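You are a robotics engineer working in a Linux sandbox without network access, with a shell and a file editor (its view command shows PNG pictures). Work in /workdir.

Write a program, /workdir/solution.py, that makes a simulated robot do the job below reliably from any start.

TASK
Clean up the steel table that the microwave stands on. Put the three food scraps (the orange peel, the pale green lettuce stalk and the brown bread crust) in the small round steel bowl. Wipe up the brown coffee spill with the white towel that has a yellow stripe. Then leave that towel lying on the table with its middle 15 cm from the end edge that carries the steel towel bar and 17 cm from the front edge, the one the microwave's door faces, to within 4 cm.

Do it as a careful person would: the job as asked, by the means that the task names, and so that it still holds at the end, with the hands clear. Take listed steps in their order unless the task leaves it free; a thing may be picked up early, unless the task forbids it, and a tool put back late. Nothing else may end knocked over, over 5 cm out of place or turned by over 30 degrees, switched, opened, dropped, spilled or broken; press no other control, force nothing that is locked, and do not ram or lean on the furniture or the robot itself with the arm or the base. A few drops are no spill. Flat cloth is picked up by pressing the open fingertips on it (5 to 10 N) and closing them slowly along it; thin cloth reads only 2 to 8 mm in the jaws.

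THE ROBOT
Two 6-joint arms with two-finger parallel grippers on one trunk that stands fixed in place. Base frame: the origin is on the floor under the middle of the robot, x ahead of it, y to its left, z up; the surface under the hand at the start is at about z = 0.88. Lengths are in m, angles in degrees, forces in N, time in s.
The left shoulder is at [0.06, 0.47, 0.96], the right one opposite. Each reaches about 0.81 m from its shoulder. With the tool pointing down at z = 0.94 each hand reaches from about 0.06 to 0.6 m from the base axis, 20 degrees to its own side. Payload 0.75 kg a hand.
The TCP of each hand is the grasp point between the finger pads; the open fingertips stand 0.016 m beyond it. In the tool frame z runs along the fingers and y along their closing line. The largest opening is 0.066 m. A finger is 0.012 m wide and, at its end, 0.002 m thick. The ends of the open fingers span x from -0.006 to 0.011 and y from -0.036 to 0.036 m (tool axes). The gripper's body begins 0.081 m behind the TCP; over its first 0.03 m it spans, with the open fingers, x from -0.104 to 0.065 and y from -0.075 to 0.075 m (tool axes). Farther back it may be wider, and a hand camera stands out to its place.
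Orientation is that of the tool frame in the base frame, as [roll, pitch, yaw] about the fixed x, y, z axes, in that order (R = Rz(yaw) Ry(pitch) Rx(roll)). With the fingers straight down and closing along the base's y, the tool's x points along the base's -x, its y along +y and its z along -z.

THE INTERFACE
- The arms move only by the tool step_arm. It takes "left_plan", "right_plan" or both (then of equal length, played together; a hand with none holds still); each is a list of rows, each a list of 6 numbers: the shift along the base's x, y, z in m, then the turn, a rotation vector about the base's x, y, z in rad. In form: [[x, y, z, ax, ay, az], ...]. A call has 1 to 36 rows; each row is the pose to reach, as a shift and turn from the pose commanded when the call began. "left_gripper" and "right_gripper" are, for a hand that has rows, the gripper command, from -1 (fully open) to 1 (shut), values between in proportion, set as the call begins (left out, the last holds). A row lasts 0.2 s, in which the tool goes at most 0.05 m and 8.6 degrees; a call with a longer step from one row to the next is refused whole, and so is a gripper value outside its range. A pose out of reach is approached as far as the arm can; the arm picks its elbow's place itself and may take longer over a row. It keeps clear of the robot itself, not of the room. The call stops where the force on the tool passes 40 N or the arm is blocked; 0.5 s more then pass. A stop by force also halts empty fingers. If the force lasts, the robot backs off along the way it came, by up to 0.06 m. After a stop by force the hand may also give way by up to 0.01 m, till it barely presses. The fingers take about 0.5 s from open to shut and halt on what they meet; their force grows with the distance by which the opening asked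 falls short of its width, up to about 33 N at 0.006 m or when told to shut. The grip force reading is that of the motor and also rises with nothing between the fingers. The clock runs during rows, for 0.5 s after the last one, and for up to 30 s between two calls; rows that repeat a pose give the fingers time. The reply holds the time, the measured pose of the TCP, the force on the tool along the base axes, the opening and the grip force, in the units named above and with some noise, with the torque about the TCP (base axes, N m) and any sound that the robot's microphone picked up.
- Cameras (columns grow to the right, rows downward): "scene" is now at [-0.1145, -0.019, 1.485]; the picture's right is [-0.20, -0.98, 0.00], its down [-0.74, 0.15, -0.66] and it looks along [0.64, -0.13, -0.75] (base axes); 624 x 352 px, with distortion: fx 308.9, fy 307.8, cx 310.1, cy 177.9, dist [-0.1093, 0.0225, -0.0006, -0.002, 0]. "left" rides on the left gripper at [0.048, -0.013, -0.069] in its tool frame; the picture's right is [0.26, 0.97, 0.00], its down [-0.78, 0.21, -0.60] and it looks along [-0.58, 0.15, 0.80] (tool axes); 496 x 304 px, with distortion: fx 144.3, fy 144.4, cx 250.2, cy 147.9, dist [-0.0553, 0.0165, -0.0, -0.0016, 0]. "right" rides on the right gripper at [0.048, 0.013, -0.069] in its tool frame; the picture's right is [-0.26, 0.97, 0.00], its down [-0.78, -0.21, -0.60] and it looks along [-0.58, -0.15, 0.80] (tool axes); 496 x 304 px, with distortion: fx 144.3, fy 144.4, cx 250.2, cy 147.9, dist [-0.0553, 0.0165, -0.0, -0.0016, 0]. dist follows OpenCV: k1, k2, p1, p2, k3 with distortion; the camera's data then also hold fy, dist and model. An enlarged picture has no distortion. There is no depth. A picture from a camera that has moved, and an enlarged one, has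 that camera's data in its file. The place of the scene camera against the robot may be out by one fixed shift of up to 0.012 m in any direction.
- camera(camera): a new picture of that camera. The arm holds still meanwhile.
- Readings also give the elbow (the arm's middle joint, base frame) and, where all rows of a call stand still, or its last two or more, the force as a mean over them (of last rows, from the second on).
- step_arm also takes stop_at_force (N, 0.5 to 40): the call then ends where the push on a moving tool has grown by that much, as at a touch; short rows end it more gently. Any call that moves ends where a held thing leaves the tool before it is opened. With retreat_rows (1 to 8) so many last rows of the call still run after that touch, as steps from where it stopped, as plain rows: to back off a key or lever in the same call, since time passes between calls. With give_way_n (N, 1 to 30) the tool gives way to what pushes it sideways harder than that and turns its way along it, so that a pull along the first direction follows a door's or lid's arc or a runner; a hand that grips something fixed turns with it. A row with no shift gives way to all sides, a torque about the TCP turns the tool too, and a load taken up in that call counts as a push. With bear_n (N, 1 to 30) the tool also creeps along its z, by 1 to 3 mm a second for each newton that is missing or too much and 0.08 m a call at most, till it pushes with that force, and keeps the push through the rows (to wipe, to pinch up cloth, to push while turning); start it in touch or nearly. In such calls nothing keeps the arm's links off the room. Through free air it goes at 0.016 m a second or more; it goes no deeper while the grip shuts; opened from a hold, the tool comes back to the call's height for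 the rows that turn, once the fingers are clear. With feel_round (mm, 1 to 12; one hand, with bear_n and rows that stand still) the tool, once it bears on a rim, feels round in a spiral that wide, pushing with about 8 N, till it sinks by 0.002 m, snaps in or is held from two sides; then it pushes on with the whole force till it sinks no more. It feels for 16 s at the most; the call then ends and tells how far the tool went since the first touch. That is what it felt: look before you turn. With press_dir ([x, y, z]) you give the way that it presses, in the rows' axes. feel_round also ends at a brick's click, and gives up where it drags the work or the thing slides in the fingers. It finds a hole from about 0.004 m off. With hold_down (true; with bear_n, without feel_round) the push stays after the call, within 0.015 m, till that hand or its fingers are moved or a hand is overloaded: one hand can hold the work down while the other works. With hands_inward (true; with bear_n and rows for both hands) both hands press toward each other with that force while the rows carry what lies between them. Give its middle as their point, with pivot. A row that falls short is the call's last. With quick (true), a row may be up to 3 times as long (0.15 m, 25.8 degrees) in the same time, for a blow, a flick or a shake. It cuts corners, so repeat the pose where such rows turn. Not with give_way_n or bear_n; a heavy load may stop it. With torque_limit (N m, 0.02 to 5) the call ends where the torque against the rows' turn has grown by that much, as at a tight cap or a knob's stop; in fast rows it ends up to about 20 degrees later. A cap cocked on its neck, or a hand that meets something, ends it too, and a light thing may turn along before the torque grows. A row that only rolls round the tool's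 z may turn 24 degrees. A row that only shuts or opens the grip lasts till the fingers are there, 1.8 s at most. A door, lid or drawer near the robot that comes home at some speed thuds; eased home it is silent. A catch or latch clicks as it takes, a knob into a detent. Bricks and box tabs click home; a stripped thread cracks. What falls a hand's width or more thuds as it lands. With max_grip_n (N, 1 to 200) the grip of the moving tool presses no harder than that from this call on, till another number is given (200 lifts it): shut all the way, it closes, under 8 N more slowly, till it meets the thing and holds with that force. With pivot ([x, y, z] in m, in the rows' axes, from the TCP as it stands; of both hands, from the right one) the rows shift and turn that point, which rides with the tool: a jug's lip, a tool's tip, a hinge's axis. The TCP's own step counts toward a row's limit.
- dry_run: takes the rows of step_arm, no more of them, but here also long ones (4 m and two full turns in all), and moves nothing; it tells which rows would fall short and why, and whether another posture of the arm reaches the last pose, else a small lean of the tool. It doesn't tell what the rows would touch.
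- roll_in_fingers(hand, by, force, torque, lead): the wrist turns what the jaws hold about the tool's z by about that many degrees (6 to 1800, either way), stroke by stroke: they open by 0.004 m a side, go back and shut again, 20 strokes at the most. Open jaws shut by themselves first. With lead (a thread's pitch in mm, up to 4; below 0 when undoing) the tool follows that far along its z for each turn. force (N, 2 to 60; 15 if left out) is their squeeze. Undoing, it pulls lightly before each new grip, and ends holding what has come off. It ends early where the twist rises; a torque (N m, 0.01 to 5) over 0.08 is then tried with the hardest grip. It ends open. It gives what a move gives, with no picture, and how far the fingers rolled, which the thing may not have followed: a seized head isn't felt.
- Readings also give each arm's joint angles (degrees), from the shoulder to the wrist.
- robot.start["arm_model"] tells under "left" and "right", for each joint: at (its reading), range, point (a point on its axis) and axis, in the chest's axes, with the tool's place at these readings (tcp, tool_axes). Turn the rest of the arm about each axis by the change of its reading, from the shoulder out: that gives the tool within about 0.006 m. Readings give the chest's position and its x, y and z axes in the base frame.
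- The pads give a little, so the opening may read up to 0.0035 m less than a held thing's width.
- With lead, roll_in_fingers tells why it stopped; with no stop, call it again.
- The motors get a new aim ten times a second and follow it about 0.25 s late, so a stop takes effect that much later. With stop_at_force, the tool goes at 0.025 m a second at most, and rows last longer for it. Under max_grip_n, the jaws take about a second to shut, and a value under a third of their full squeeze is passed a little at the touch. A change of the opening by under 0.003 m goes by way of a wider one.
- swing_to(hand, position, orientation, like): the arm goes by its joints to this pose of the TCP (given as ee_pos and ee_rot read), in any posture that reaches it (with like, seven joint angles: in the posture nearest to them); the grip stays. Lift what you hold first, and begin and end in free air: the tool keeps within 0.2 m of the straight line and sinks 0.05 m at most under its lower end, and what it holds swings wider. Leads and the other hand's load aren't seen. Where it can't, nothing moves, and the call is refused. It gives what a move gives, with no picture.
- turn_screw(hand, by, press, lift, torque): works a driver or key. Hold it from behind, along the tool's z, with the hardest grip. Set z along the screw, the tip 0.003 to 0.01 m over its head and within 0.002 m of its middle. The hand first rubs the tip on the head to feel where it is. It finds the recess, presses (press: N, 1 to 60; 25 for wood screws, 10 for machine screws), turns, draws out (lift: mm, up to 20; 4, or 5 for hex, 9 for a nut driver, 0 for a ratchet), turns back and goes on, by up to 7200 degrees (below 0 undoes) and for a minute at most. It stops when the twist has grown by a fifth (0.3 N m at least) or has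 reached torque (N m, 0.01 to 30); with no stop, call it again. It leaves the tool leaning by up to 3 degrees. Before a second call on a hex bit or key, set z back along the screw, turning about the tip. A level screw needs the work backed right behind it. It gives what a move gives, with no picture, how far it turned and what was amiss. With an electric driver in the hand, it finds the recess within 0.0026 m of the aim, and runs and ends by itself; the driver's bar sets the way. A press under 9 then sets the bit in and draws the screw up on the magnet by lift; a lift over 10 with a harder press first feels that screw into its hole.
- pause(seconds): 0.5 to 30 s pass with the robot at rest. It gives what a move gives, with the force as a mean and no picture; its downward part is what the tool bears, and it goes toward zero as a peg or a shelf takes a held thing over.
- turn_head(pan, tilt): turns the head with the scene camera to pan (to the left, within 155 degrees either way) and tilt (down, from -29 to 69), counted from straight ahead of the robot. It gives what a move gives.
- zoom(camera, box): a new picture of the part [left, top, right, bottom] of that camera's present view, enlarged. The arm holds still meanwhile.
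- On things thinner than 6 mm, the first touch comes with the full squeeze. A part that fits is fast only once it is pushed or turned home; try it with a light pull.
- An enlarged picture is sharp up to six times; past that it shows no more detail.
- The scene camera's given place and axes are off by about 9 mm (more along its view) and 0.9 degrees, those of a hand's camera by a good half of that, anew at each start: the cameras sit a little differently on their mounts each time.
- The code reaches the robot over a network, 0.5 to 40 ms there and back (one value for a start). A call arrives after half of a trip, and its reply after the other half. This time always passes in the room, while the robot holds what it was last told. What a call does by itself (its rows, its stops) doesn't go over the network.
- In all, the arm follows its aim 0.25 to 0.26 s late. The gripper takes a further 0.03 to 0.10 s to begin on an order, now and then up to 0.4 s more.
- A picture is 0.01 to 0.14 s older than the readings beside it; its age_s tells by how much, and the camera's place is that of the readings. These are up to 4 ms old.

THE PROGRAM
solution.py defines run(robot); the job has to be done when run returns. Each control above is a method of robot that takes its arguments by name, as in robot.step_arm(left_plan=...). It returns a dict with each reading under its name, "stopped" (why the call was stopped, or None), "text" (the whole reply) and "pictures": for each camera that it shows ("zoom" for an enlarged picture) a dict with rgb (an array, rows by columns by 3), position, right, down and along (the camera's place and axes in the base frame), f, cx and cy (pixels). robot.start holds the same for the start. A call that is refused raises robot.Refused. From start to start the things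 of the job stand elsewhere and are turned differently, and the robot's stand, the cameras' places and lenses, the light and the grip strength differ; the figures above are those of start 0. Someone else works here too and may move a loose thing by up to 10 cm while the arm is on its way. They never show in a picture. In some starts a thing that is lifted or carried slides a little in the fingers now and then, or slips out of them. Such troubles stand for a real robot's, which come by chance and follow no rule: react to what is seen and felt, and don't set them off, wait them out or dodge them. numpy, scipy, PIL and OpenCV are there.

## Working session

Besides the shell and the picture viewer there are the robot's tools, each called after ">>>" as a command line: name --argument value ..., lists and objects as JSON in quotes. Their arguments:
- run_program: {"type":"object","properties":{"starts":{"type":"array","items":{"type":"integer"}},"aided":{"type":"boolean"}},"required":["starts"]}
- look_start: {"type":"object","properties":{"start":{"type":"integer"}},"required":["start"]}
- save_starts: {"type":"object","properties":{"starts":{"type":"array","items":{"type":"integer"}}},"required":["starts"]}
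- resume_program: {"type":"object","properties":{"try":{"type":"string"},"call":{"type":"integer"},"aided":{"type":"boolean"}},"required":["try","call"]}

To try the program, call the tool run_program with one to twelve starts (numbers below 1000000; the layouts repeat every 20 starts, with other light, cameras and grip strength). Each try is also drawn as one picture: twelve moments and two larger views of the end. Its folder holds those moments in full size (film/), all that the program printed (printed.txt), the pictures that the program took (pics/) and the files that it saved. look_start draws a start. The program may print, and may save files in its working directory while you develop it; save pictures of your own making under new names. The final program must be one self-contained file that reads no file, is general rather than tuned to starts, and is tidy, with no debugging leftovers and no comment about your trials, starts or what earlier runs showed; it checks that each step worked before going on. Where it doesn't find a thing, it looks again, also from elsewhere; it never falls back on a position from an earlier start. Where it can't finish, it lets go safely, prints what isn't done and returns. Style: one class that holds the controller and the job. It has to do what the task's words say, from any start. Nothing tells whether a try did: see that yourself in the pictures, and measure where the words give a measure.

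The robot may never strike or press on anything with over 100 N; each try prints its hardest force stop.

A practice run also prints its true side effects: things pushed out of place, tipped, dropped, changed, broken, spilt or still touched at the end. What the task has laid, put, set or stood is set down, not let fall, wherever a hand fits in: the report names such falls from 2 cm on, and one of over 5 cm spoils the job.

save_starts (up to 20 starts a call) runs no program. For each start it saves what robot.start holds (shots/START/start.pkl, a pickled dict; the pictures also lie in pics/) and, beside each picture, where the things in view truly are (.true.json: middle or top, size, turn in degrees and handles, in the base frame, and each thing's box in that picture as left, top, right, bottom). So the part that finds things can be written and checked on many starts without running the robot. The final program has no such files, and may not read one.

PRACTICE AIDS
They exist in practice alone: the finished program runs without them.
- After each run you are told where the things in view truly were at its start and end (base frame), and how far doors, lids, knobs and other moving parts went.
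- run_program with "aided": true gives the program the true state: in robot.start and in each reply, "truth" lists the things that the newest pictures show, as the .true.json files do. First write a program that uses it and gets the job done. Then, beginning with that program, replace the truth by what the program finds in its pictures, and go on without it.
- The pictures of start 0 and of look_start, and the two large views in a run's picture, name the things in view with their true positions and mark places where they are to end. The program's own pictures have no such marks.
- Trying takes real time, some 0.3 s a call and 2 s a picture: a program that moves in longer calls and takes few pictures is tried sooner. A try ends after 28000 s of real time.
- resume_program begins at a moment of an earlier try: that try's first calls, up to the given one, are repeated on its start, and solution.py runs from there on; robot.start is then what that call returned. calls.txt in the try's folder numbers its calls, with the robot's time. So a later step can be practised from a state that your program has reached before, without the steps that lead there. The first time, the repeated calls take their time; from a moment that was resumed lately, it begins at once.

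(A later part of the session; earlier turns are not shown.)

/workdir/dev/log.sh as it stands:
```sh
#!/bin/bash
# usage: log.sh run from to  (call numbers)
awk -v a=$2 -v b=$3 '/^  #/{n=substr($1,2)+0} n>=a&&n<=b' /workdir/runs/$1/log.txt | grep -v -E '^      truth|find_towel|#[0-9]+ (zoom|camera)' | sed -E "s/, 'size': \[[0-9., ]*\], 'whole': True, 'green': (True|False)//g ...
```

```bash
cd /workdir; dev/log.sh 020_start104 0 175 230
```

```text
  #1 t4.3 l n19 d[-251.  235.   50.]  [0.1455, 0.7019, 1.1663] [-179.9, -0.8, -110.3] F [-2.6, -9.4, -9.1] w 0.066 0.0  
  #2 t11.7 r n34 d[-146. -504.   47.]  [0.1461, -0.7054, 1.1657] [179.1, -1.5, 110.4] F [2.0, -1.8, 0.6] w 0.066 0.0  
  #3 turn_head {'pan': 4.5, 'tilt': 45.1}
  #5 turn_head {'pan': -9.828697143676191, 'tilt': 41.88840142621066}
level_head [] [0.36, 0.59, 0.0]
locate_table [] [[0.2861, -0.454], [0.9998, 0.0175], [0.3673, 0.3417]]
calibrate ['left', 'pic', [0.3968, 0.4705, 1.1149, -0.0991, -0.5]] {'left': [-0.1, -2.7, -2.4, 2.3], 'right': [0.0, 0.0, 0.0, 0.0]}
calibrate ['left', 'pic', [0.157, 0.7079, 1.1674, 66.4833, 1.9444]] {'left': [-0.1, -2.6, -2.5, 2.3], 'right': [0.0, 0.0, 0.0, 0.0]}
calibrate ['right', 'pic', [0.2918, -0.201, 1.1184, 0.1035, -0.4]] {'left': [-0.1, -2.6, -2.5, 2.3], 'right': [0.1, -0.1, -0.8, -1.9]}
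calibrate ['right', 'pic', [0.1464, -0.7081, 1.1657, -67.8909, -0.6338]] {'left': [-0.1, -2.6, -2.5, 2.3], 'right': [0.1, 0.5, -1.0, -1.7]}
   find_bowl [0.5287, -0.0297] 0.48 -> [[0.4127, 0.2303], 0.7563]
survey ['fn'] -> [{[0.5019, -0.0693], 131.7248, 'size': [0.0415, 0.0395], 'whole': True}, {[0.3465, -0.1732], 82.7995, 'size': [0.0512, 0.0351], 'whole': True}, {[0.4101, 0.0712], 48.9259, 'size': [0.0588, 0.0245], 'whole': True}]
choose_scrap [] -> [{[0.4101, 0.0712], 48.9259, 'size': [0.0588, 0.0245], 'whole': True}, 'left', True] 
  #13 t23.7 l n2 d[0. 0. 0.] {'left_gripper': -1.0} [0.1453, 0.7042, 1.1671] [179.9, -0.5, -110.1] F [-1.8, -4.1, -1.6] w 0.066 0.0  
  #14 t30.9 l n33 d[ 243. -593. -144.]  [0.3861, 0.1119, 1.0231] [176.5, -3.0, 134.1] F [-15.0, 16.0, -7.3] w 0.066 0.0  
travel ['left', [0.3837, 0.1013, 1.02, -48.7208, 0.0]] 
calibrate ['left', 'pic', [0.3842, 0.0988, 1.0231, -48.6546, -0.6151]] {'left': [-0.1, -2.6, -2.5, 2.3], 'right': [0.1, 0.5, -1.0, -1.7]}
check_scrap ['left', {[0.4171, 0.0618], 49.0062, 'size': [0.0588, 0.0245], 'whole': True}] [0.007, -0.0094]
  #17 t35.4 l n15 d[ 40. -24. -62.]  [0.4246, 0.0888, 0.9578] [-177.0, 13.2, 61.7] F [-17.4, 14.9, -5.4] w 0.066 0.0  
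travel ['left', [0.4251, 0.075, 0.9634, -120.9938, 16.0], {[0.4171, 0.0618], 49.0062, 'size': [0.0588, 0.0245], 'whole': True}] 
calibrate ['left', 'pic', [0.4248, 0.0759, 0.9607, -120.6252, 16.2351]] {'left': [-0.1, -2.6, -2.5, 2.3], 'right': [0.1, 0.5, -1.0, -1.7]}
check_scrap ['left', {[0.4151, 0.0601], 48.2192, 'size': [0.0588, 0.0245], 'whole': True}] [0.005, -0.0111]
  #20 t37.4 l n4 d[-12. -10. -35.]  [0.4153, 0.0796, 0.9266] [-176.4, 13.2, 60.6] F [2.3, -1.3, 5.4] w 0.066 0.0  
calibrate ['left', 'pic', [0.4155, 0.0669, 0.9294, -121.6573, 16.1403]] {'left': [0.0, -2.6, -2.5, 2.5], 'right': [0.1, 0.5, -1.0, -1.7]}
check_scrap ['left', {[0.4158, 0.0616], 48.87, 'size': [0.0588, 0.0245], 'whole': True}] [0.0057, -0.0096]
  #23 t38.9 l n4 d[ 1. -2.  0.] {'bear_n': 2} [0.4158, 0.0776, 0.9202] [-176.4, 13.2, 60.6] F [2.6, -1.1, 5.4] w 0.066 0.0  
  #24 t40.3 l n4 d[ 0. -1.  0.] {'bear_n': 2} [0.416, 0.077, 0.9129] [-176.4, 13.1, 60.7] F [3.0, -1.0, 5.8] w 0.066 0.1  
  #25 t41.4 l n3 d[-0. -1.  0.] {'bear_n': 2} [0.4164, 0.0762, 0.9095] [-176.5, 13.1, 60.5] F [2.3, -1.4, 5.5] w 0.066 0.0  
  #26 t42.3 l n2 d[0. 0. 0.] {'bear_n': 2} [0.4162, 0.0764, 0.9061] [-176.3, 13.1, 60.5] F [0.2, 1.2, 5.5] w 0.066 0.1  
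  #27 t43.2 l n2 d[0. 0. 0.] {'bear_n': 2} [0.4162, 0.0763, 0.9042] [-176.4, 13.1, 60.4] F [1.5, -2.3, 6.3] w 0.066 0.1  
  #28 t44.1 l n2 d[0. 0. 0.] {'bear_n': 2} [0.4157, 0.0766, 0.9018] [-176.4, 13.1, 60.4] F [2.7, -2.7, 5.5] w 0.066 0.1  
  #29 t45.0 l n2 d[0. 0. 0.] {'bear_n': 2} [0.4165, 0.0759, 0.8992] [-176.5, 13.1, 60.5] F [2.2, -0.5, 6.1] w 0.066 0.0  
  #30 t46.0 l n2 d[0. 0. 0.] {'bear_n': 2} [0.4161, 0.0759, 0.8975] [-176.5, 13.1, 60.4] F [2.8, -1.4, 5.2] w 0.066 0.1  
sink ['left', [0.4174, 0.0641, 0.8984, -121.7808, 16.0]] -> 0.0018 
  #31 t50.9 l n7 d[0. 0. 0.] {'max_grip_n': 5, 'left_gripper': 1.0} [0.4161, 0.0752, 0.8964] [-176.5, 13.4, 60.4] F [12.5, -9.8, 11.1] w 0.0241 6.5  
  #32 t52.2 l n3 d[ 5. -4. 44.]  [0.4176, 0.0739, 0.914] [-176.7, 13.0, 60.3] F [10.7, -7.6, -4.3] w 0.024 6.0  
  #33 t53.7 l n5 d[ 4. 14. 46.]  [0.4219, 0.0855, 0.9593] [-177.4, 13.1, 60.1] F [1.5, -1.4, -7.9] w 0.024 6.3  
pick_up ['left', {[0.4158, 0.0616], 48.87, 'size': [0.0588, 0.0245], 'whole': True}] 
  #34 t58.9 l n19 d[-55. 178.   3.]  [0.3695, 0.2608, 0.98] [172.5, 5.2, 160.4] F [8.6, -7.5, -1.2] w 0.024 6.0  
travel ['left', [0.3752, 0.2465, 0.98, -19.8277, 10.0]] 
   find_bowl [0.4184, 0.2207] 0.12 -> [[0.4184, 0.2227], 0.3939]
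check_bowl [] -> True {[0.4184, 0.2207]}
  #36 t60.5 l n5 d[ 56. -23. -10.]  [0.421, 0.2397, 0.978] [177.4, 8.7, 162.4] F [-11.1, 7.4, -2.2] w 0.024 6.3  
ABOVE left [0.4232, 0.2279, 0.9791, -19.1428, 10.3928] [0.4184, 0.2207]
calibrate ['left', 'pic', [0.4232, 0.2279, 0.9791, -19.1428, 10.3928]] {'left': [0.0, -2.6, -2.4, 2.5], 'right': [0.1, 0.5, -1.0, -1.7]}
  #38 t62.0 l n4 d[-1.  1.  0.] {'bear_n': 2} [0.4239, 0.2391, 0.9768] [177.6, 9.3, 162.3] F [0.7, -2.7, 5.6] w 0.024 6.0  
  #39 t63.3 l n4 d[0. 0. 0.] {'bear_n': 2} [0.424, 0.2392, 0.9728] [177.6, 9.4, 162.2] F [0.3, -1.5, 6.3] w 0.024 6.3  
  #40 t64.6 l n4 d[-3.  1.  0.] {'bear_n': 2} [0.4218, 0.2409, 0.9658] [177.6, 9.1, 162.2] F [3.1, -1.3, 4.7] w 0.024 5.8  
  #41 t65.9 l n4 d[-1.  0.  0.] {'bear_n': 2} [0.4208, 0.2412, 0.9619] [177.6, 9.1, 162.3] F [2.2, -2.2, 5.0] w 0.024 6.0  
  #42 t67.2 l n4 d[-1. -0.  0.] {'bear_n': 2} [0.4207, 0.2412, 0.9581] [177.7, 9.3, 162.4] F [1.0, 0.0, 5.6] w 0.024 5.5  
  #43 t68.5 l n4 d[-0. -0.  0.] {'bear_n': 2} [0.42, 0.2417, 0.9535] [177.7, 9.3, 162.4] F [2.0, 0.4, 5.4] w 0.024 6.1  
  #44 t69.9 l n4 d[ 0. -1.  0.] {'bear_n': 2} [0.4198, 0.2411, 0.9497] [177.7, 9.2, 162.5] F [1.9, -0.4, 5.8] w 0.024 6.4  
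  #45 t71.2 l n4 d[ 0. -0.  0.] {'bear_n': 2} [0.4205, 0.2404, 0.9463] [177.7, 9.3, 162.4] F [1.8, -1.2, 5.7] w 0.024 5.5  
  #46 t72.5 l n4 d[-0.  0.  0.] {'bear_n': 2} [0.4203, 0.2406, 0.9418] [177.7, 9.3, 162.5] F [1.8, -1.1, 6.8] w 0.024 5.5  
  #47 t73.8 l n4 d[-0.  0.  0.] {'bear_n': 2} [0.4201, 0.2402, 0.9389] [177.7, 9.3, 162.5] F [-0.2, -1.0, 5.8] w 0.024 5.8  
  #48 t75.1 l n4 d[-0.  0.  0.] {'bear_n': 2} [0.4196, 0.2407, 0.9355] [177.7, 9.3, 162.5] F [0.9, 0.5, 4.8] w 0.024 5.6  
  #49 t76.4 l n4 d[ 0. -0.  0.] {'bear_n': 2} [0.4192, 0.2408, 0.9314] [177.7, 9.3, 162.4] F [2.0, -0.8, 6.0] w 0.024 5.7  
  #50 t77.8 l n4 d[ 1. -0.  0.] {'bear_n': 2} [0.42, 0.2401, 0.9273] [177.7, 9.3, 162.5] F [1.5, -0.6, 5.0] w 0.024 5.6  
  #51 t78.9 l n3 d[-0.  0.  0.] {'bear_n': 2} [0.4202, 0.2401, 0.9254] [177.7, 9.3, 162.4] F [-0.1, -0.9, 5.9] w 0.024 5.8  
sink ['left', [0.4223, 0.2295, 0.909, -19.8277, 10.0]] -> 0.0175 
  #52 t80.2 l n3 d[0. 0. 0.] {'left_gripper': -0.09} [0.4197, 0.2408, 0.9237] [177.6, 9.3, 162.4] F [1.9, -0.5, 5.2] w 0.036 0.0  
  #53 t81.9 l n6 d[ 2. -1. 79.]  [0.4216, 0.2409, 0.9845] [177.0, 8.5, 162.7] F [1.5, -0.5, -7.3] w 0.036 0.0  
put_in_bowl ['left'] 
  #54 t88.5 l n30 d[-289.  461.  170.]  [0.135, 0.6998, 1.1697] [176.8, -1.5, -106.6] F [0.6, -1.6, -2.5] w 0.036 0.0  
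   find_bowl [0.5344, -0.0393] 0.48 -> [[0.4184, 0.2207], 0.758]
survey ['fn'] -> [{[0.5075, -0.079], 132.0053, 'size': [0.0414, 0.0394], 'whole': True}, {[0.3522, -0.183], 82.6918, 'size': [0.0508, 0.035], 'whole': True}] [{[0.4184, 0.2207]}, {[0.4073, -0.3557], 178.9945, 'size': [0.18, 0.152]
choose_scrap [] -> [{[0.5075, -0.079], 132.0053, 'size': [0.0414, 0.0394], 'whole': True}, 'left', True] 
  #58 t95.3 l n2 d[0. 0. 0.] {'left_gripper': -1.0} [0.134, 0.7003, 1.1702] [176.8, -1.3, -106.4] F [-2.3, -1.6, -5.8] w 0.066 0.1  
  #59 t103.1 l n36 d[ 275. -651. -146.]  [0.405, 0.0529, 1.021] [177.5, 31.7, 131.7] F [-9.7, 11.9, -3.7] w 0.066 0.1  
  #60 t104.6 l n4 d[ 75. -96. -57.]  [0.4798, -0.043, 0.9609] [177.8, 46.0, 131.7] F [-10.3, 14.3, 0.5] w 0.066 0.1  
travel ['left', [0.4796, -0.0481, 0.9639, -47.9947, 48.0], {[0.5075, -0.079], 132.0053, 'size': [0.0414, 0.0394], 'whole': True}] 
calibrate ['left', 'pic', [0.4793, -0.0505, 0.9668, -48.0286, 48.2726]] {'left': [0.4, -2.5, -2.4, 3.0], 'right': [0.1, 0.5, -1.0, -1.7]}
check_scrap ['left', {[0.5116, -0.0822], 132.6561, 'size': [0.0414, 0.0394], 'whole': True}] [0.0099, -0.0128]
  #63 t106.4 l n5 d[ 19. -25. -32.]  [0.5, -0.0696, 0.9313] [178.9, 46.4, 133.0] F [-15.7, 20.1, -1.3] w 0.066 0.0  
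calibrate ['left', 'pic', [0.5036, -0.0737, 0.9372, -47.4957, 48.6233]] {'left': [1.1, -2.4, -2.3, 3.7], 'right': [0.1, 0.5, -1.0, -1.7]}
check_scrap ['left', {[0.5187, -0.0768], 130.851, 'size': [0.0414, 0.0394], 'whole': True}] [0.017, -0.0074]
  #66 t108.0 l n4 d[-0.  1.  0.] {'bear_n': 2} [0.5009, -0.0704, 0.9249] [178.9, 46.8, 133.0] F [0.8, -1.0, 5.7] w 0.066 0.0  
  #67 t109.3 l n4 d[-1.  1.  0.] {'bear_n': 2} [0.5003, -0.0694, 0.9142] [178.9, 46.9, 133.1] F [1.5, -1.5, 5.6] w 0.066 0.1  
  #68 t110.6 l n4 d[-1.  0.  0.] {'bear_n': 2} [0.4999, -0.0691, 0.9031] [178.9, 46.9, 133.1] F [1.5, -2.4, 5.2] w 0.066 0.1  
  #69 t111.5 l n2 d[0. 0. 0.] {'bear_n': 2} [0.4999, -0.069, 0.8991] [178.9, 46.9, 133.1] F [1.9, -2.1, 6.1] w 0.066 0.1  
  #70 t112.5 l n2 d[0. 0. 0.] {'bear_n': 2} [0.5002, -0.069, 0.894] [179.0, 46.9, 133.1] F [2.5, -2.0, 5.7] w 0.066 0.1  
sink ['left', [0.5098, -0.0671, 0.8989, -47.3439, 48.0]] -> 0.0009 
  #71 t116.2 l n7 d[0. 0. 0.] {'max_grip_n': 5, 'left_gripper': 1.0} [0.5001, -0.069, 0.8931] [179.0, 46.8, 133.2] F [-0.9, 1.0, 4.2] w 0.0393 4.5  
  #72 t117.4 l n3 d[ 6. -7. 64.]  [0.5024, -0.0749, 0.918] [-179.4, 47.6, 134.4] F [-1.4, -0.9, -8.9] w 0.0393 4.3  
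  #73 t118.9 l n5 d[-30.  37.  23.]  [0.4764, -0.0407, 0.9532] [-179.7, 44.7, 134.1] F [13.7, -19.0, -2.8] w 0.0393 4.2  
pick_up ['left', {[0.5187, -0.0768], 130.851, 'size': [0.0414, 0.0394], 'whole': True}] 
  #74 t123.0 l n15 d[-110.  293.    4.]  [0.3682, 0.252, 0.9793] [178.4, 17.5, 147.1] F [10.9, -10.0, -0.2] w 0.0393 4.3  
travel ['left', [0.3771, 0.246, 0.98, -33.761, 20.0]] 
   find_bowl [0.4297, 0.2229] 0.12 -> [[0.4297, 0.2229], 0.5469]
check_bowl [] -> True {[0.4297, 0.2229]}
  #76 t124.6 l n5 d[ 49. -35. -10.]  [0.4109, 0.2205, 0.9753] [178.8, 17.9, 147.8] F [-10.7, 8.1, -1.9] w 0.0393 3.7  
ABOVE left [0.4183, 0.2178, 0.9781, -33.494, 20.1535] [0.4297, 0.2229]
calibrate ['left', 'pic', [0.4183, 0.2178, 0.9781, -33.494, 20.1535]] {'left': [1.0, -2.4, -2.4, 3.6], 'right': [0.1, 0.5, -1.0, -1.7]}
  #78 t126.1 l n4 d[1. 1. 0.] {'bear_n': 2} [0.4147, 0.2193, 0.9743] [178.8, 18.6, 147.8] F [0.0, -0.7, 5.4] w 0.0393 4.4  
  #79 t127.4 l n4 d[0. 0. 0.] {'bear_n': 2} [0.4147, 0.2193, 0.9688] [178.9, 18.6, 147.8] F [-0.3, -0.8, 6.2] w 0.0393 3.5  
  #80 t128.8 l n4 d[-2.  2.  0.] {'bear_n': 2} [0.4126, 0.2209, 0.9632] [178.9, 18.4, 147.7] F [2.2, -0.6, 5.0] w 0.0393 3.9  
  #81 t130.1 l n4 d[-1.  0.  0.] {'bear_n': 2} [0.4119, 0.2212, 0.9592] [178.9, 18.6, 147.7] F [1.2, -1.1, 6.0] w 0.0393 4.1  
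  #82 t131.4 l n4 d[-0.  0.  0.] {'bear_n': 2} [0.4115, 0.2214, 0.9557] [178.9, 18.6, 147.7] F [0.3, 0.3, 6.3] w 0.0393 4.3  
  #83 t132.7 l n4 d[-0. -0.  0.] {'bear_n': 2} [0.4112, 0.2216, 0.9529] [178.9, 18.6, 147.7] F [1.3, -0.2, 6.2] w 0.0393 4.1  
  #84 t134.0 l n4 d[ 0. -0.  0.] {'bear_n': 2} [0.4118, 0.2213, 0.9493] [178.9, 18.7, 147.7] F [1.2, -0.2, 5.7] w 0.0393 4.3  
  #85 t135.3 l n4 d[-0. -0.  0.] {'bear_n': 2} [0.4119, 0.2213, 0.9467] [178.9, 18.6, 147.7] F [-0.1, -0.3, 6.1] w 0.0393 4.5  
  #86 t136.6 l n4 d[-0. -0.  0.] {'bear_n': 2} [0.4114, 0.2217, 0.9438] [178.9, 18.6, 147.8] F [1.4, 0.1, 6.8] w 0.0393 3.8  
  #87 t138.0 l n4 d[-0. -0.  0.] {'bear_n': 2} [0.4121, 0.2212, 0.9408] [178.9, 18.6, 147.8] F [0.5, -1.1, 7.1] w 0.0393 4.2  
  #88 t139.3 l n4 d[-1. -0.  0.] {'bear_n': 2} [0.4109, 0.222, 0.9382] [178.9, 18.6, 147.8] F [2.2, -0.2, 6.0] w 0.0393 4.3  
  #89 t140.6 l n4 d[ 0. -1.  0.] {'bear_n': 2} [0.4116, 0.2213, 0.9347] [178.9, 18.6, 147.9] F [1.1, -0.3, 6.1] w 0.0393 4.2  
  #90 t141.9 l n4 d[-0. -0.  0.] {'bear_n': 2} [0.4113, 0.2215, 0.9315] [178.9, 18.6, 147.8] F [1.7, 0.9, 5.9] w 0.0393 4.3  
  #91 t143.0 l n3 d[-0. -0.  0.] {'bear_n': 2} [0.412, 0.2205, 0.9296] [178.9, 18.7, 147.9] F [1.9, -0.6, 6.5] w 0.0393 4.4  
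sink ['left', [0.4187, 0.2182, 0.915, -33.761, 20.0]] -> 0.0175 
  #92 t144.3 l n3 d[0. 0. 0.] {'left_gripper': -0.55} [0.4114, 0.221, 0.9287] [178.8, 18.5, 147.8] F [-2.9, 4.1, 2.4] w 0.0513 0.1  
  #93 t146.1 l n6 d[ 3. -1. 73.]  [0.413, 0.2208, 0.9825] [178.7, 17.9, 148.4] F [2.7, -0.9, -8.4] w 0.0513 0.0  
put_in_bowl ['left'] 
  #94 t152.6 l n30 d[-275.  479.  171.]  [0.1419, 0.6975, 1.1688] [176.2, -1.3, -107.0] F [-1.2, -2.7, -4.6] w 0.0513 0.0  
   find_bowl [0.5457, -0.0371] 0.48 -> [[0.4317, 0.2229], 0.7577]
survey ['fn'] -> [{[0.3635, -0.1808], 82.6918, 'size': [0.0506, 0.035], 'whole': True}] [{[0.4317, 0.2229]}, {[0.4185, -0.3535], 179.0493, 'size': [0.18, 0.152]}, [{[0.3635, -0.1808], 82.6918, 'size': [0.0506, 0.035], 'whole': Tru
choose_scrap [] -> [{[0.3635, -0.1808], 82.6918, 'size': [0.0506, 0.035], 'whole': True}, 'left', True] 
  #98 t156.2 l n2 d[0. 0. 0.] {'left_gripper': -1.0} [0.1404, 0.6987, 1.1696] [176.4, -1.1, -106.8] F [-0.3, -4.5, -7.2] w 0.066 0.0  
  #99 t164.3 l n36 d[ 161. -724. -147.]  [0.2966, -0.0224, 1.0202] [-179.3, 33.6, 100.9] F [-9.6, 12.9, -4.8] w 0.066 0.2  
  #100 t165.7 l n4 d[  49. -113.  -57.]  [0.3453, -0.1346, 0.9608] [-177.4, 49.1, 93.7] F [-11.4, 17.1, -0.2] w 0.066 0.2  
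travel ['left', [0.362, -0.1318, 0.9635, -87.3082, 52.0], {[0.3635, -0.1808], 82.6918, 'size': [0.0506, 0.035], 'whole': True}] 
calibrate ['left', 'pic', [0.3601, -0.1347, 0.9681, -87.5223, 51.7539]] {'left': [1.3, -2.4, -2.4, 3.9], 'right': [0.1, 0.5, -1.0, -1.7]}
check_scrap ['left', {[0.3617, -0.1778], 83.5661, 'size': [0.0506, 0.035], 'whole': True}] [0.0152, -0.0043]
  #103 t167.6 l n5 d[ -2. -31. -34.]  [0.3471, -0.1657, 0.9247] [-176.9, 49.4, 95.2] F [-12.0, 22.4, -0.1] w 0.066 0.0  
calibrate ['left', 'pic', [0.3652, -0.1642, 0.932, -86.3778, 52.0716]] {'left': [1.4, -2.4, -2.4, 4.0], 'right': [0.1, 0.5, -1.0, -1.7]}
check_scrap ['left', {[0.3622, -0.1782], 84.1735, 'size': [0.0506, 0.035], 'whole': True}] [0.0157, -0.0047]
  #106 t169.2 l n4 d[-3. -1.  0.] {'bear_n': 2} [0.3447, -0.1693, 0.9196] [-176.9, 50.2, 95.3] F [2.1, -2.2, 5.9] w 0.066 0.1  
  #107 t170.5 l n4 d[-1.  2.  0.] {'bear_n': 2} [0.3434, -0.1677, 0.9076] [-176.9, 50.2, 95.3] F [1.5, -0.3, 4.6] w 0.066 0.1  
  #108 t171.8 l n3 d[0. 0. 0.] {'bear_n': 2} [0.3433, -0.1673, 0.9001] [-176.7, 50.2, 95.5] F [2.5, -2.9, 4.4] w 0.066 0.0  
  #109 t172.7 l n2 d[0. 0. 0.] {'bear_n': 2} [0.3432, -0.1673, 0.896] [-176.8, 50.2, 95.3] F [0.2, -0.4, 4.9] w 0.066 0.0  
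  #110 t173.6 l n2 d[0. 0. 0.] {'bear_n': 2} [0.3429, -0.1678, 0.8925] [-176.9, 50.3, 95.3] F [2.4, -3.1, 6.3] w 0.066 0.0  
sink ['left', [0.3623, -0.1646, 0.8985, -86.4339, 52.0]] -> 0.0006 
  #111 t177.8 l n7 d[0. 0. 0.] {'max_grip_n': 5, 'left_gripper': 1.0} [0.3404, -0.1692, 0.8923] [-176.3, 50.5, 95.8] F [-0.5, 0.9, 6.0] w 0.0358 4.7  
  #112 t178.9 l n3 d[ 5. -7. 63.]  [0.3445, -0.1725, 0.9149] [-177.4, 50.6, 95.0] F [-0.1, -2.1, -9.7] w 0.0355 3.7  
  #113 t180.4 l n5 d[-7. 48. 24.]  [0.3404, -0.1292, 0.9501] [-175.9, 48.7, 96.1] F [12.7, -20.5, -3.7] w 0.0355 3.9  
pick_up ['left', {[0.3622, -0.1782], 84.1735, 'size': [0.0506, 0.035], 'whole': True}] 
  #114 t184.8 l n17 d[ 30. 390.   6.]  [0.3709, 0.2594, 0.9804] [177.7, 32.2, 145.1] F [10.6, -8.1, -1.3] w 0.0355 3.4  
travel ['left', [0.3809, 0.2593, 0.98, -33.4197, 35.0]] 
   find_bowl [0.4304, 0.2256] 0.12 -> [[0.4304, 0.2256], 0.5999]
check_bowl [] -> True {[0.4304, 0.2256]}
  #116 t186.4 l n5 d[ 47. -32. -14.]  [0.414, 0.2341, 0.9704] [-179.8, 32.6, 148.1] F [-9.5, 6.6, -0.7] w 0.0355 3.4  
ABOVE left [0.4232, 0.2356, 0.9753, -32.9046, 35.0308] [0.4304, 0.2256]
calibrate ['left', 'pic', [0.4232, 0.2356, 0.9753, -32.9046, 35.0308]] {'left': [1.3, -2.4, -2.5, 3.9], 'right': [0.1, 0.5, -1.0, -1.7]}
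  #118 t187.8 l n4 d[-0. -2.  0.] {'bear_n': 2} [0.4159, 0.2302, 0.9678] [-179.8, 33.0, 148.1] F [-2.6, 3.3, 2.7] w 0.0355 3.6  
  #119 t189.2 l n4 d[-2.  0.  0.] {'bear_n': 2} [0.4158, 0.2294, 0.9646] [-179.7, 33.4, 148.1] F [1.8, 0.1, 6.7] w 0.0355 3.6  
  #120 t190.5 l n4 d[-2.  1.  0.] {'bear_n': 2} [0.4137, 0.2305, 0.9596] [-179.8, 33.2, 148.1] F [2.4, 0.5, 5.4] w 0.0355 3.3  
  #121 t191.8 l n4 d[-0.  0.  0.] {'bear_n': 2} [0.4141, 0.23, 0.956] [-179.8, 33.4, 148.0] F [0.7, 0.5, 6.4] w 0.0355 3.6  
  #122 t193.1 l n4 d[-1.  0.  0.] {'bear_n': 2} [0.4132, 0.2304, 0.9535] [-179.8, 33.4, 148.1] F [1.2, 0.0, 6.7] w 0.0355 3.2  
  #123 t194.4 l n4 d[ 0. -0.  0.] {'bear_n': 2} [0.4134, 0.2303, 0.9509] [-179.8, 33.4, 148.1] F [1.7, 0.4, 6.1] w 0.0355 3.2  
  #124 t195.8 l n4 d[-0.  0.  0.] {'bear_n': 2} [0.4128, 0.2307, 0.9478] [-179.8, 33.3, 148.1] F [1.5, -0.8, 5.9] w 0.0355 3.4  
  #125 t197.1 l n4 d[ 0. -0.  0.] {'bear_n': 2} [0.4135, 0.2302, 0.944] [-179.8, 33.3, 148.1] F [0.2, 0.1, 6.8] w 0.0354 3.3  
  #126 t198.9 l n4 d[-0. -0.  0.] {'bear_n': 2} [0.413, 0.2307, 0.9411] [-179.8, 33.1, 148.1] F [-3.9, 4.2, 1.3] w 0.0343 5.2  
  #127 t200.2 l n4 d[ 0. -0.  0.] {'bear_n': 2} [0.4142, 0.2295, 0.9389] [-179.8, 33.4, 148.2] F [1.0, 0.5, 8.8] w 0.0342 4.5  
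  #128 t201.5 l n4 d[-1.  0.  0.] {'bear_n': 2} [0.4141, 0.2296, 0.9384] [-179.8, 33.3, 148.2] F [1.0, 0.0, 5.1] w 0.0342 4.0  
  #129 t202.8 l n4 d[0. 0. 0.] {'bear_n': 2} [0.4137, 0.2296, 0.9381] [-179.9, 33.4, 148.1] F [2.3, 0.8, 8.2] w 0.034 4.1  
  #130 t204.2 l n4 d[0. 0. 0.] {'bear_n': 2} [0.4136, 0.2297, 0.9377] [-179.9, 33.4, 148.1] F [1.4, 0.9, 7.5] w 0.0339 3.9  
sink ['left', [0.4226, 0.2318, 0.915, -33.4197, 35.0]] -> 0.0277 
put_in_bowl TROUBLE the scrap touched something above the bowl
  #131 t205.5 l n4 d[ 3. -1. 47.]  [0.4124, 0.2296, 0.9636] [-179.6, 32.5, 148.2] F [1.5, -2.1, -9.5] w 0.0338 3.3  
  #132 t206.4 l n2 d[-0.  0. 10.]  [0.4137, 0.2303, 0.9743] [179.6, 32.4, 148.4] F [1.4, -0.8, -9.0] w 0.0338 3.2  
  #133 t210.3 l n17 d[ -71. -365.  -24.]  [0.346, -0.1317, 0.96] [-174.3, 50.6, 96.9] F [-11.3, 17.3, -0.2] w 0.0338 2.9  
travel ['left', [0.3601, -0.1292, 0.9635, -86.4339, 52.0]] 
  #134 t211.9 l n5 d[ -3. -34. -33.]  [0.3428, -0.1669, 0.9254] [-176.5, 49.9, 95.2] F [-12.7, 22.1, -0.3] w 0.0338 3.3  
  #135 t213.2 l n4 d[0. 1. 0.] {'bear_n': 2} [0.3434, -0.1685, 0.9191] [-176.8, 50.3, 94.8] F [1.8, -2.6, 5.6] w 0.0338 3.4  
  #136 t214.5 l n4 d[-0.  2.  0.] {'bear_n': 2} [0.342, -0.1669, 0.9083] [-176.8, 50.3, 94.8] F [2.2, -2.2, 5.6] w 0.0338 3.5  
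  #137 t215.6 l n3 d[0. 0. 0.] {'bear_n': 2} [0.3421, -0.1671, 0.9003] [-176.8, 50.3, 94.7] F [1.9, -2.4, 5.8] w 0.0338 3.4  
  #138 t216.5 l n2 d[0. 0. 0.] {'bear_n': 2} [0.3421, -0.167, 0.8962] [-176.8, 50.3, 94.7] F [1.2, -2.3, 5.6] w 0.0338 3.5  
  #139 t217.4 l n2 d[0. 0. 0.] {'bear_n': 2} [0.3421, -0.1675, 0.8936] [-177.0, 50.6, 94.6] F [0.6, -1.4, 5.9] w 0.0338 3.4  
sink ['left', [0.3623, -0.1646, 0.8985, -86.4339, 52.0]] -> 0.0018 
  #140 t218.8 l n3 d[0. 0. 0.] {'left_gripper': -0.63} [0.3442, -0.1668, 0.8924] [-176.9, 50.5, 95.2] F [3.9, -4.2, 6.6] w 0.0537 0.0  
  #141 t219.9 l n3 d[ 5. -6. 66.]  [0.3469, -0.1715, 0.9179] [-177.2, 50.7, 94.8] F [1.3, -1.1, -8.5] w 0.0537 0.0  
  #142 t221.2 l n4 d[-9. 47. 21.]  [0.3377, -0.1295, 0.951] [-175.9, 48.6, 95.6] F [12.7, -19.7, -2.5] w 0.0537 0.0  
set_down ['left', [0.3623, -0.1646, 0.8985, -86.4339, 52.0]] 
free_hand ['left'] 
  #143 t229.2 l n36 d[-135.  795.  193.]  [0.2034, 0.6684, 1.1719] [175.0, -1.6, -124.4] F [0.7, -0.4, -3.9] w 0.0537 0.2  
  #144 t230.3 l n3 d[-62.  33.   0.]  [0.1418, 0.6988, 1.1726] [174.9, -1.1, -107.9] F [0.9, -1.0, -2.7] w 0.0537 0.2  
   find_bowl [0.5444, -0.0344] 0.48 -> [[0.4304, 0.2256], 0.7663]
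survey ['fn'] -> [{[0.3619, -0.1777], 91.7901, 'size': [0.0515, 0.0352], 'whole': True}] [{[0.4304, 0.2256]}, {[0.4173, -0.3508], 179.0232, 'size': [0.18, 0.152]}, [{[0.3619, -0.1777], 91.7901, 'size': [0.0515, 0.0352], 'whole': T
choose_scrap [] -> [{[0.3619, -0.1777], 91.7901, 'size': [0.0515, 0.0352], 'whole': True}, 'left', True] 
  #148 t233.4 l n2 d[0. 0. 0.] {'left_gripper': -1.0} [0.1403, 0.6994, 1.1731] [175.1, -1.0, -107.6] F [-0.6, -4.9, -7.0] w 0.0657 0.1  
  #149 t241.3 l n36 d[ 153. -725. -150.]  [0.2889, -0.0227, 1.0197] [180.0, 31.1, 107.0] F [-6.0, 9.3, -0.1] w 0.0657 0.0  
  #150 t242.6 l n4 d[  48. -113.  -57.]  [0.3354, -0.1344, 0.9596] [-178.2, 44.8, 102.6] F [-9.6, 16.7, -0.7] w 0.0657 0.0  
travel ['left', [0.3532, -0.132, 0.9639, -78.2099, 48.0], {[0.3619, -0.1777], 91.7901, 'size': [0.0515, 0.0352], 'whole': True}] 
calibrate ['left', 'pic', [0.3513, -0.1341, 0.9669, -78.5722, 47.6517]] {'left': [1.4, -2.3, -2.5, 4.0], 'right': [0.1, 0.5, -1.0, -1.7]}
check_scrap ['left', {[0.3631, -0.1766], 92.7621, 'size': [0.0515, 0.0352], 'whole': True}] [0.0169, -0.0037]
  #153 t244.5 l n5 d[  9. -30. -32.]  [0.3497, -0.1633, 0.927] [-178.0, 45.9, 104.3] F [-10.5, 21.3, 0.7] w 0.0657 0.0  
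calibrate ['left', 'pic', [0.3666, -0.1622, 0.9343, -77.0947, 48.7179]] {'left': [1.4, -2.3, -2.5, 4.0], 'right': [0.1, 0.5, -1.0, -1.7]}
check_scrap ['left', {[0.3625, -0.1771], 92.3302, 'size': [0.0515, 0.0352], 'whole': True}] [0.0164, -0.0041]
  #156 t245.6 l n2 d[-6.  1.  0.]  [0.3449, -0.1648, 0.9215] [-177.6, 45.4, 105.0] F [6.0, -10.5, 2.8] w 0.0657 0.1  
  #157 t246.9 l n4 d[-1. -0.  0.] {'bear_n': 2} [0.3441, -0.1649, 0.9164] [-177.7, 45.8, 105.1] F [4.5, -6.9, 4.0] w 0.0657 0.1  
  #158 t248.3 l n4 d[-0. -0.  0.] {'bear_n': 2} [0.3435, -0.1655, 0.9113] [-178.0, 46.3, 104.8] F [2.6, -2.7, 5.2] w 0.0657 0.0  
  #159 t249.4 l n3 d[-0.  0.  0.] {'bear_n': 2} [0.3432, -0.1649, 0.9033] [-177.9, 46.3, 105.0] F [1.9, -3.2, 5.7] w 0.0657 0.1  
  #160 t250.3 l n2 d[0. 0. 0.] {'bear_n': 2} [0.3429, -0.1652, 0.8981] [-177.8, 46.2, 105.0] F [1.7, -3.3, 5.9] w 0.0657 0.0  
  #161 t251.2 l n2 d[0. 0. 0.] {'bear_n': 2} [0.3427, -0.1653, 0.8941] [-177.9, 46.3, 104.8] F [1.2, -2.9, 5.7] w 0.0657 0.1  
sink ['left', [0.3605, -0.1641, 0.8989, -77.2379, 48.0]] -> 0.0023 
  #162 t255.3 l n7 d[0. 0. 0.] {'max_grip_n': 5, 'left_gripper': 1.0} [0.3394, -0.1663, 0.8923] [-177.4, 46.1, 105.0] F [-9.5, 17.8, 2.8] w 0.0349 4.6  
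  #163 t256.5 l n3 d[ 5. -7. 63.]  [0.3454, -0.1728, 0.9175] [-178.3, 47.0, 104.5] F [0.1, -2.9, -8.6] w 0.0349 4.3  
  #164 t258.0 l n5 d[-12.  47.  22.]  [0.3344, -0.1298, 0.9503] [-177.1, 44.2, 104.6] F [9.8, -19.7, -3.8] w 0.0349 4.5  
pick_up ['left', {[0.3625, -0.1771], 92.3302, 'size': [0.0515, 0.0352], 'whole': True}] 
  #165 t262.4 l n17 d[ 36. 393.   5.]  [0.3718, 0.2623, 0.9788] [177.8, 24.9, 146.4] F [11.0, -8.4, -0.7] w 0.0348 4.0  
travel ['left', [0.3826, 0.2591, 0.98, -33.3041, 28.0]] 
   find_bowl [0.4311, 0.2262] 0.12 -> [[0.4311, 0.2262], 0.5977]
check_bowl [] -> True {[0.4311, 0.2262]}
  #167 t264.0 l n5 d[ 49. -34. -10.]  [0.4154, 0.2329, 0.9734] [179.7, 25.7, 148.2] F [-9.9, 6.7, -1.0] w 0.0348 4.6  
ABOVE left [0.4246, 0.233, 0.9775, -33.0044, 28.176] [0.4311, 0.2262]
calibrate ['left', 'pic', [0.4246, 0.233, 0.9775, -33.0044, 28.176]] {'left': [1.3, -2.3, -2.5, 4.0], 'right': [0.1, 0.5, -1.0, -1.7]}
  #169 t265.4 l n4 d[-0. -1.  0.] {'bear_n': 2} [0.4189, 0.2305, 0.9724] [179.9, 26.5, 148.4] F [-0.5, 0.9, 5.5] w 0.0348 3.9  
  #170 t266.7 l n4 d[0. 0. 0.] {'bear_n': 2} [0.4198, 0.2306, 0.9686] [179.7, 26.6, 148.3] F [1.4, 0.6, 5.4] w 0.0348 4.1  
  #171 t268.1 l n4 d[-3.  1.  0.] {'bear_n': 2} [0.4171, 0.2316, 0.9632] [179.7, 26.4, 148.4] F [2.8, -0.5, 6.0] w 0.0348 4.7  
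  #172 t269.4 l n4 d[-1. -0.  0.] {'bear_n': 2} [0.4159, 0.2309, 0.9592] [179.7, 26.6, 148.4] F [1.4, -0.8, 6.1] w 0.0348 4.2  
  #173 t270.7 l n4 d[-1.  0.  0.] {'bear_n': 2} [0.4151, 0.2317, 0.956] [179.6, 26.6, 148.3] F [1.1, -0.7, 5.6] w 0.0348 4.0  
  #174 t272.0 l n4 d[-0. -0.  0.] {'bear_n': 2} [0.4148, 0.2318, 0.9532] [179.6, 26.6, 148.4] F [1.0, -0.2, 6.4] w 0.0348 4.4  
  #175 t273.3 l n4 d[ 0. -0.  0.] {'bear_n': 2} [0.4153, 0.2313, 0.9513] [179.6, 26.6, 148.3] F [0.8, 0.1, 6.0] w 0.0348 4.6  
```

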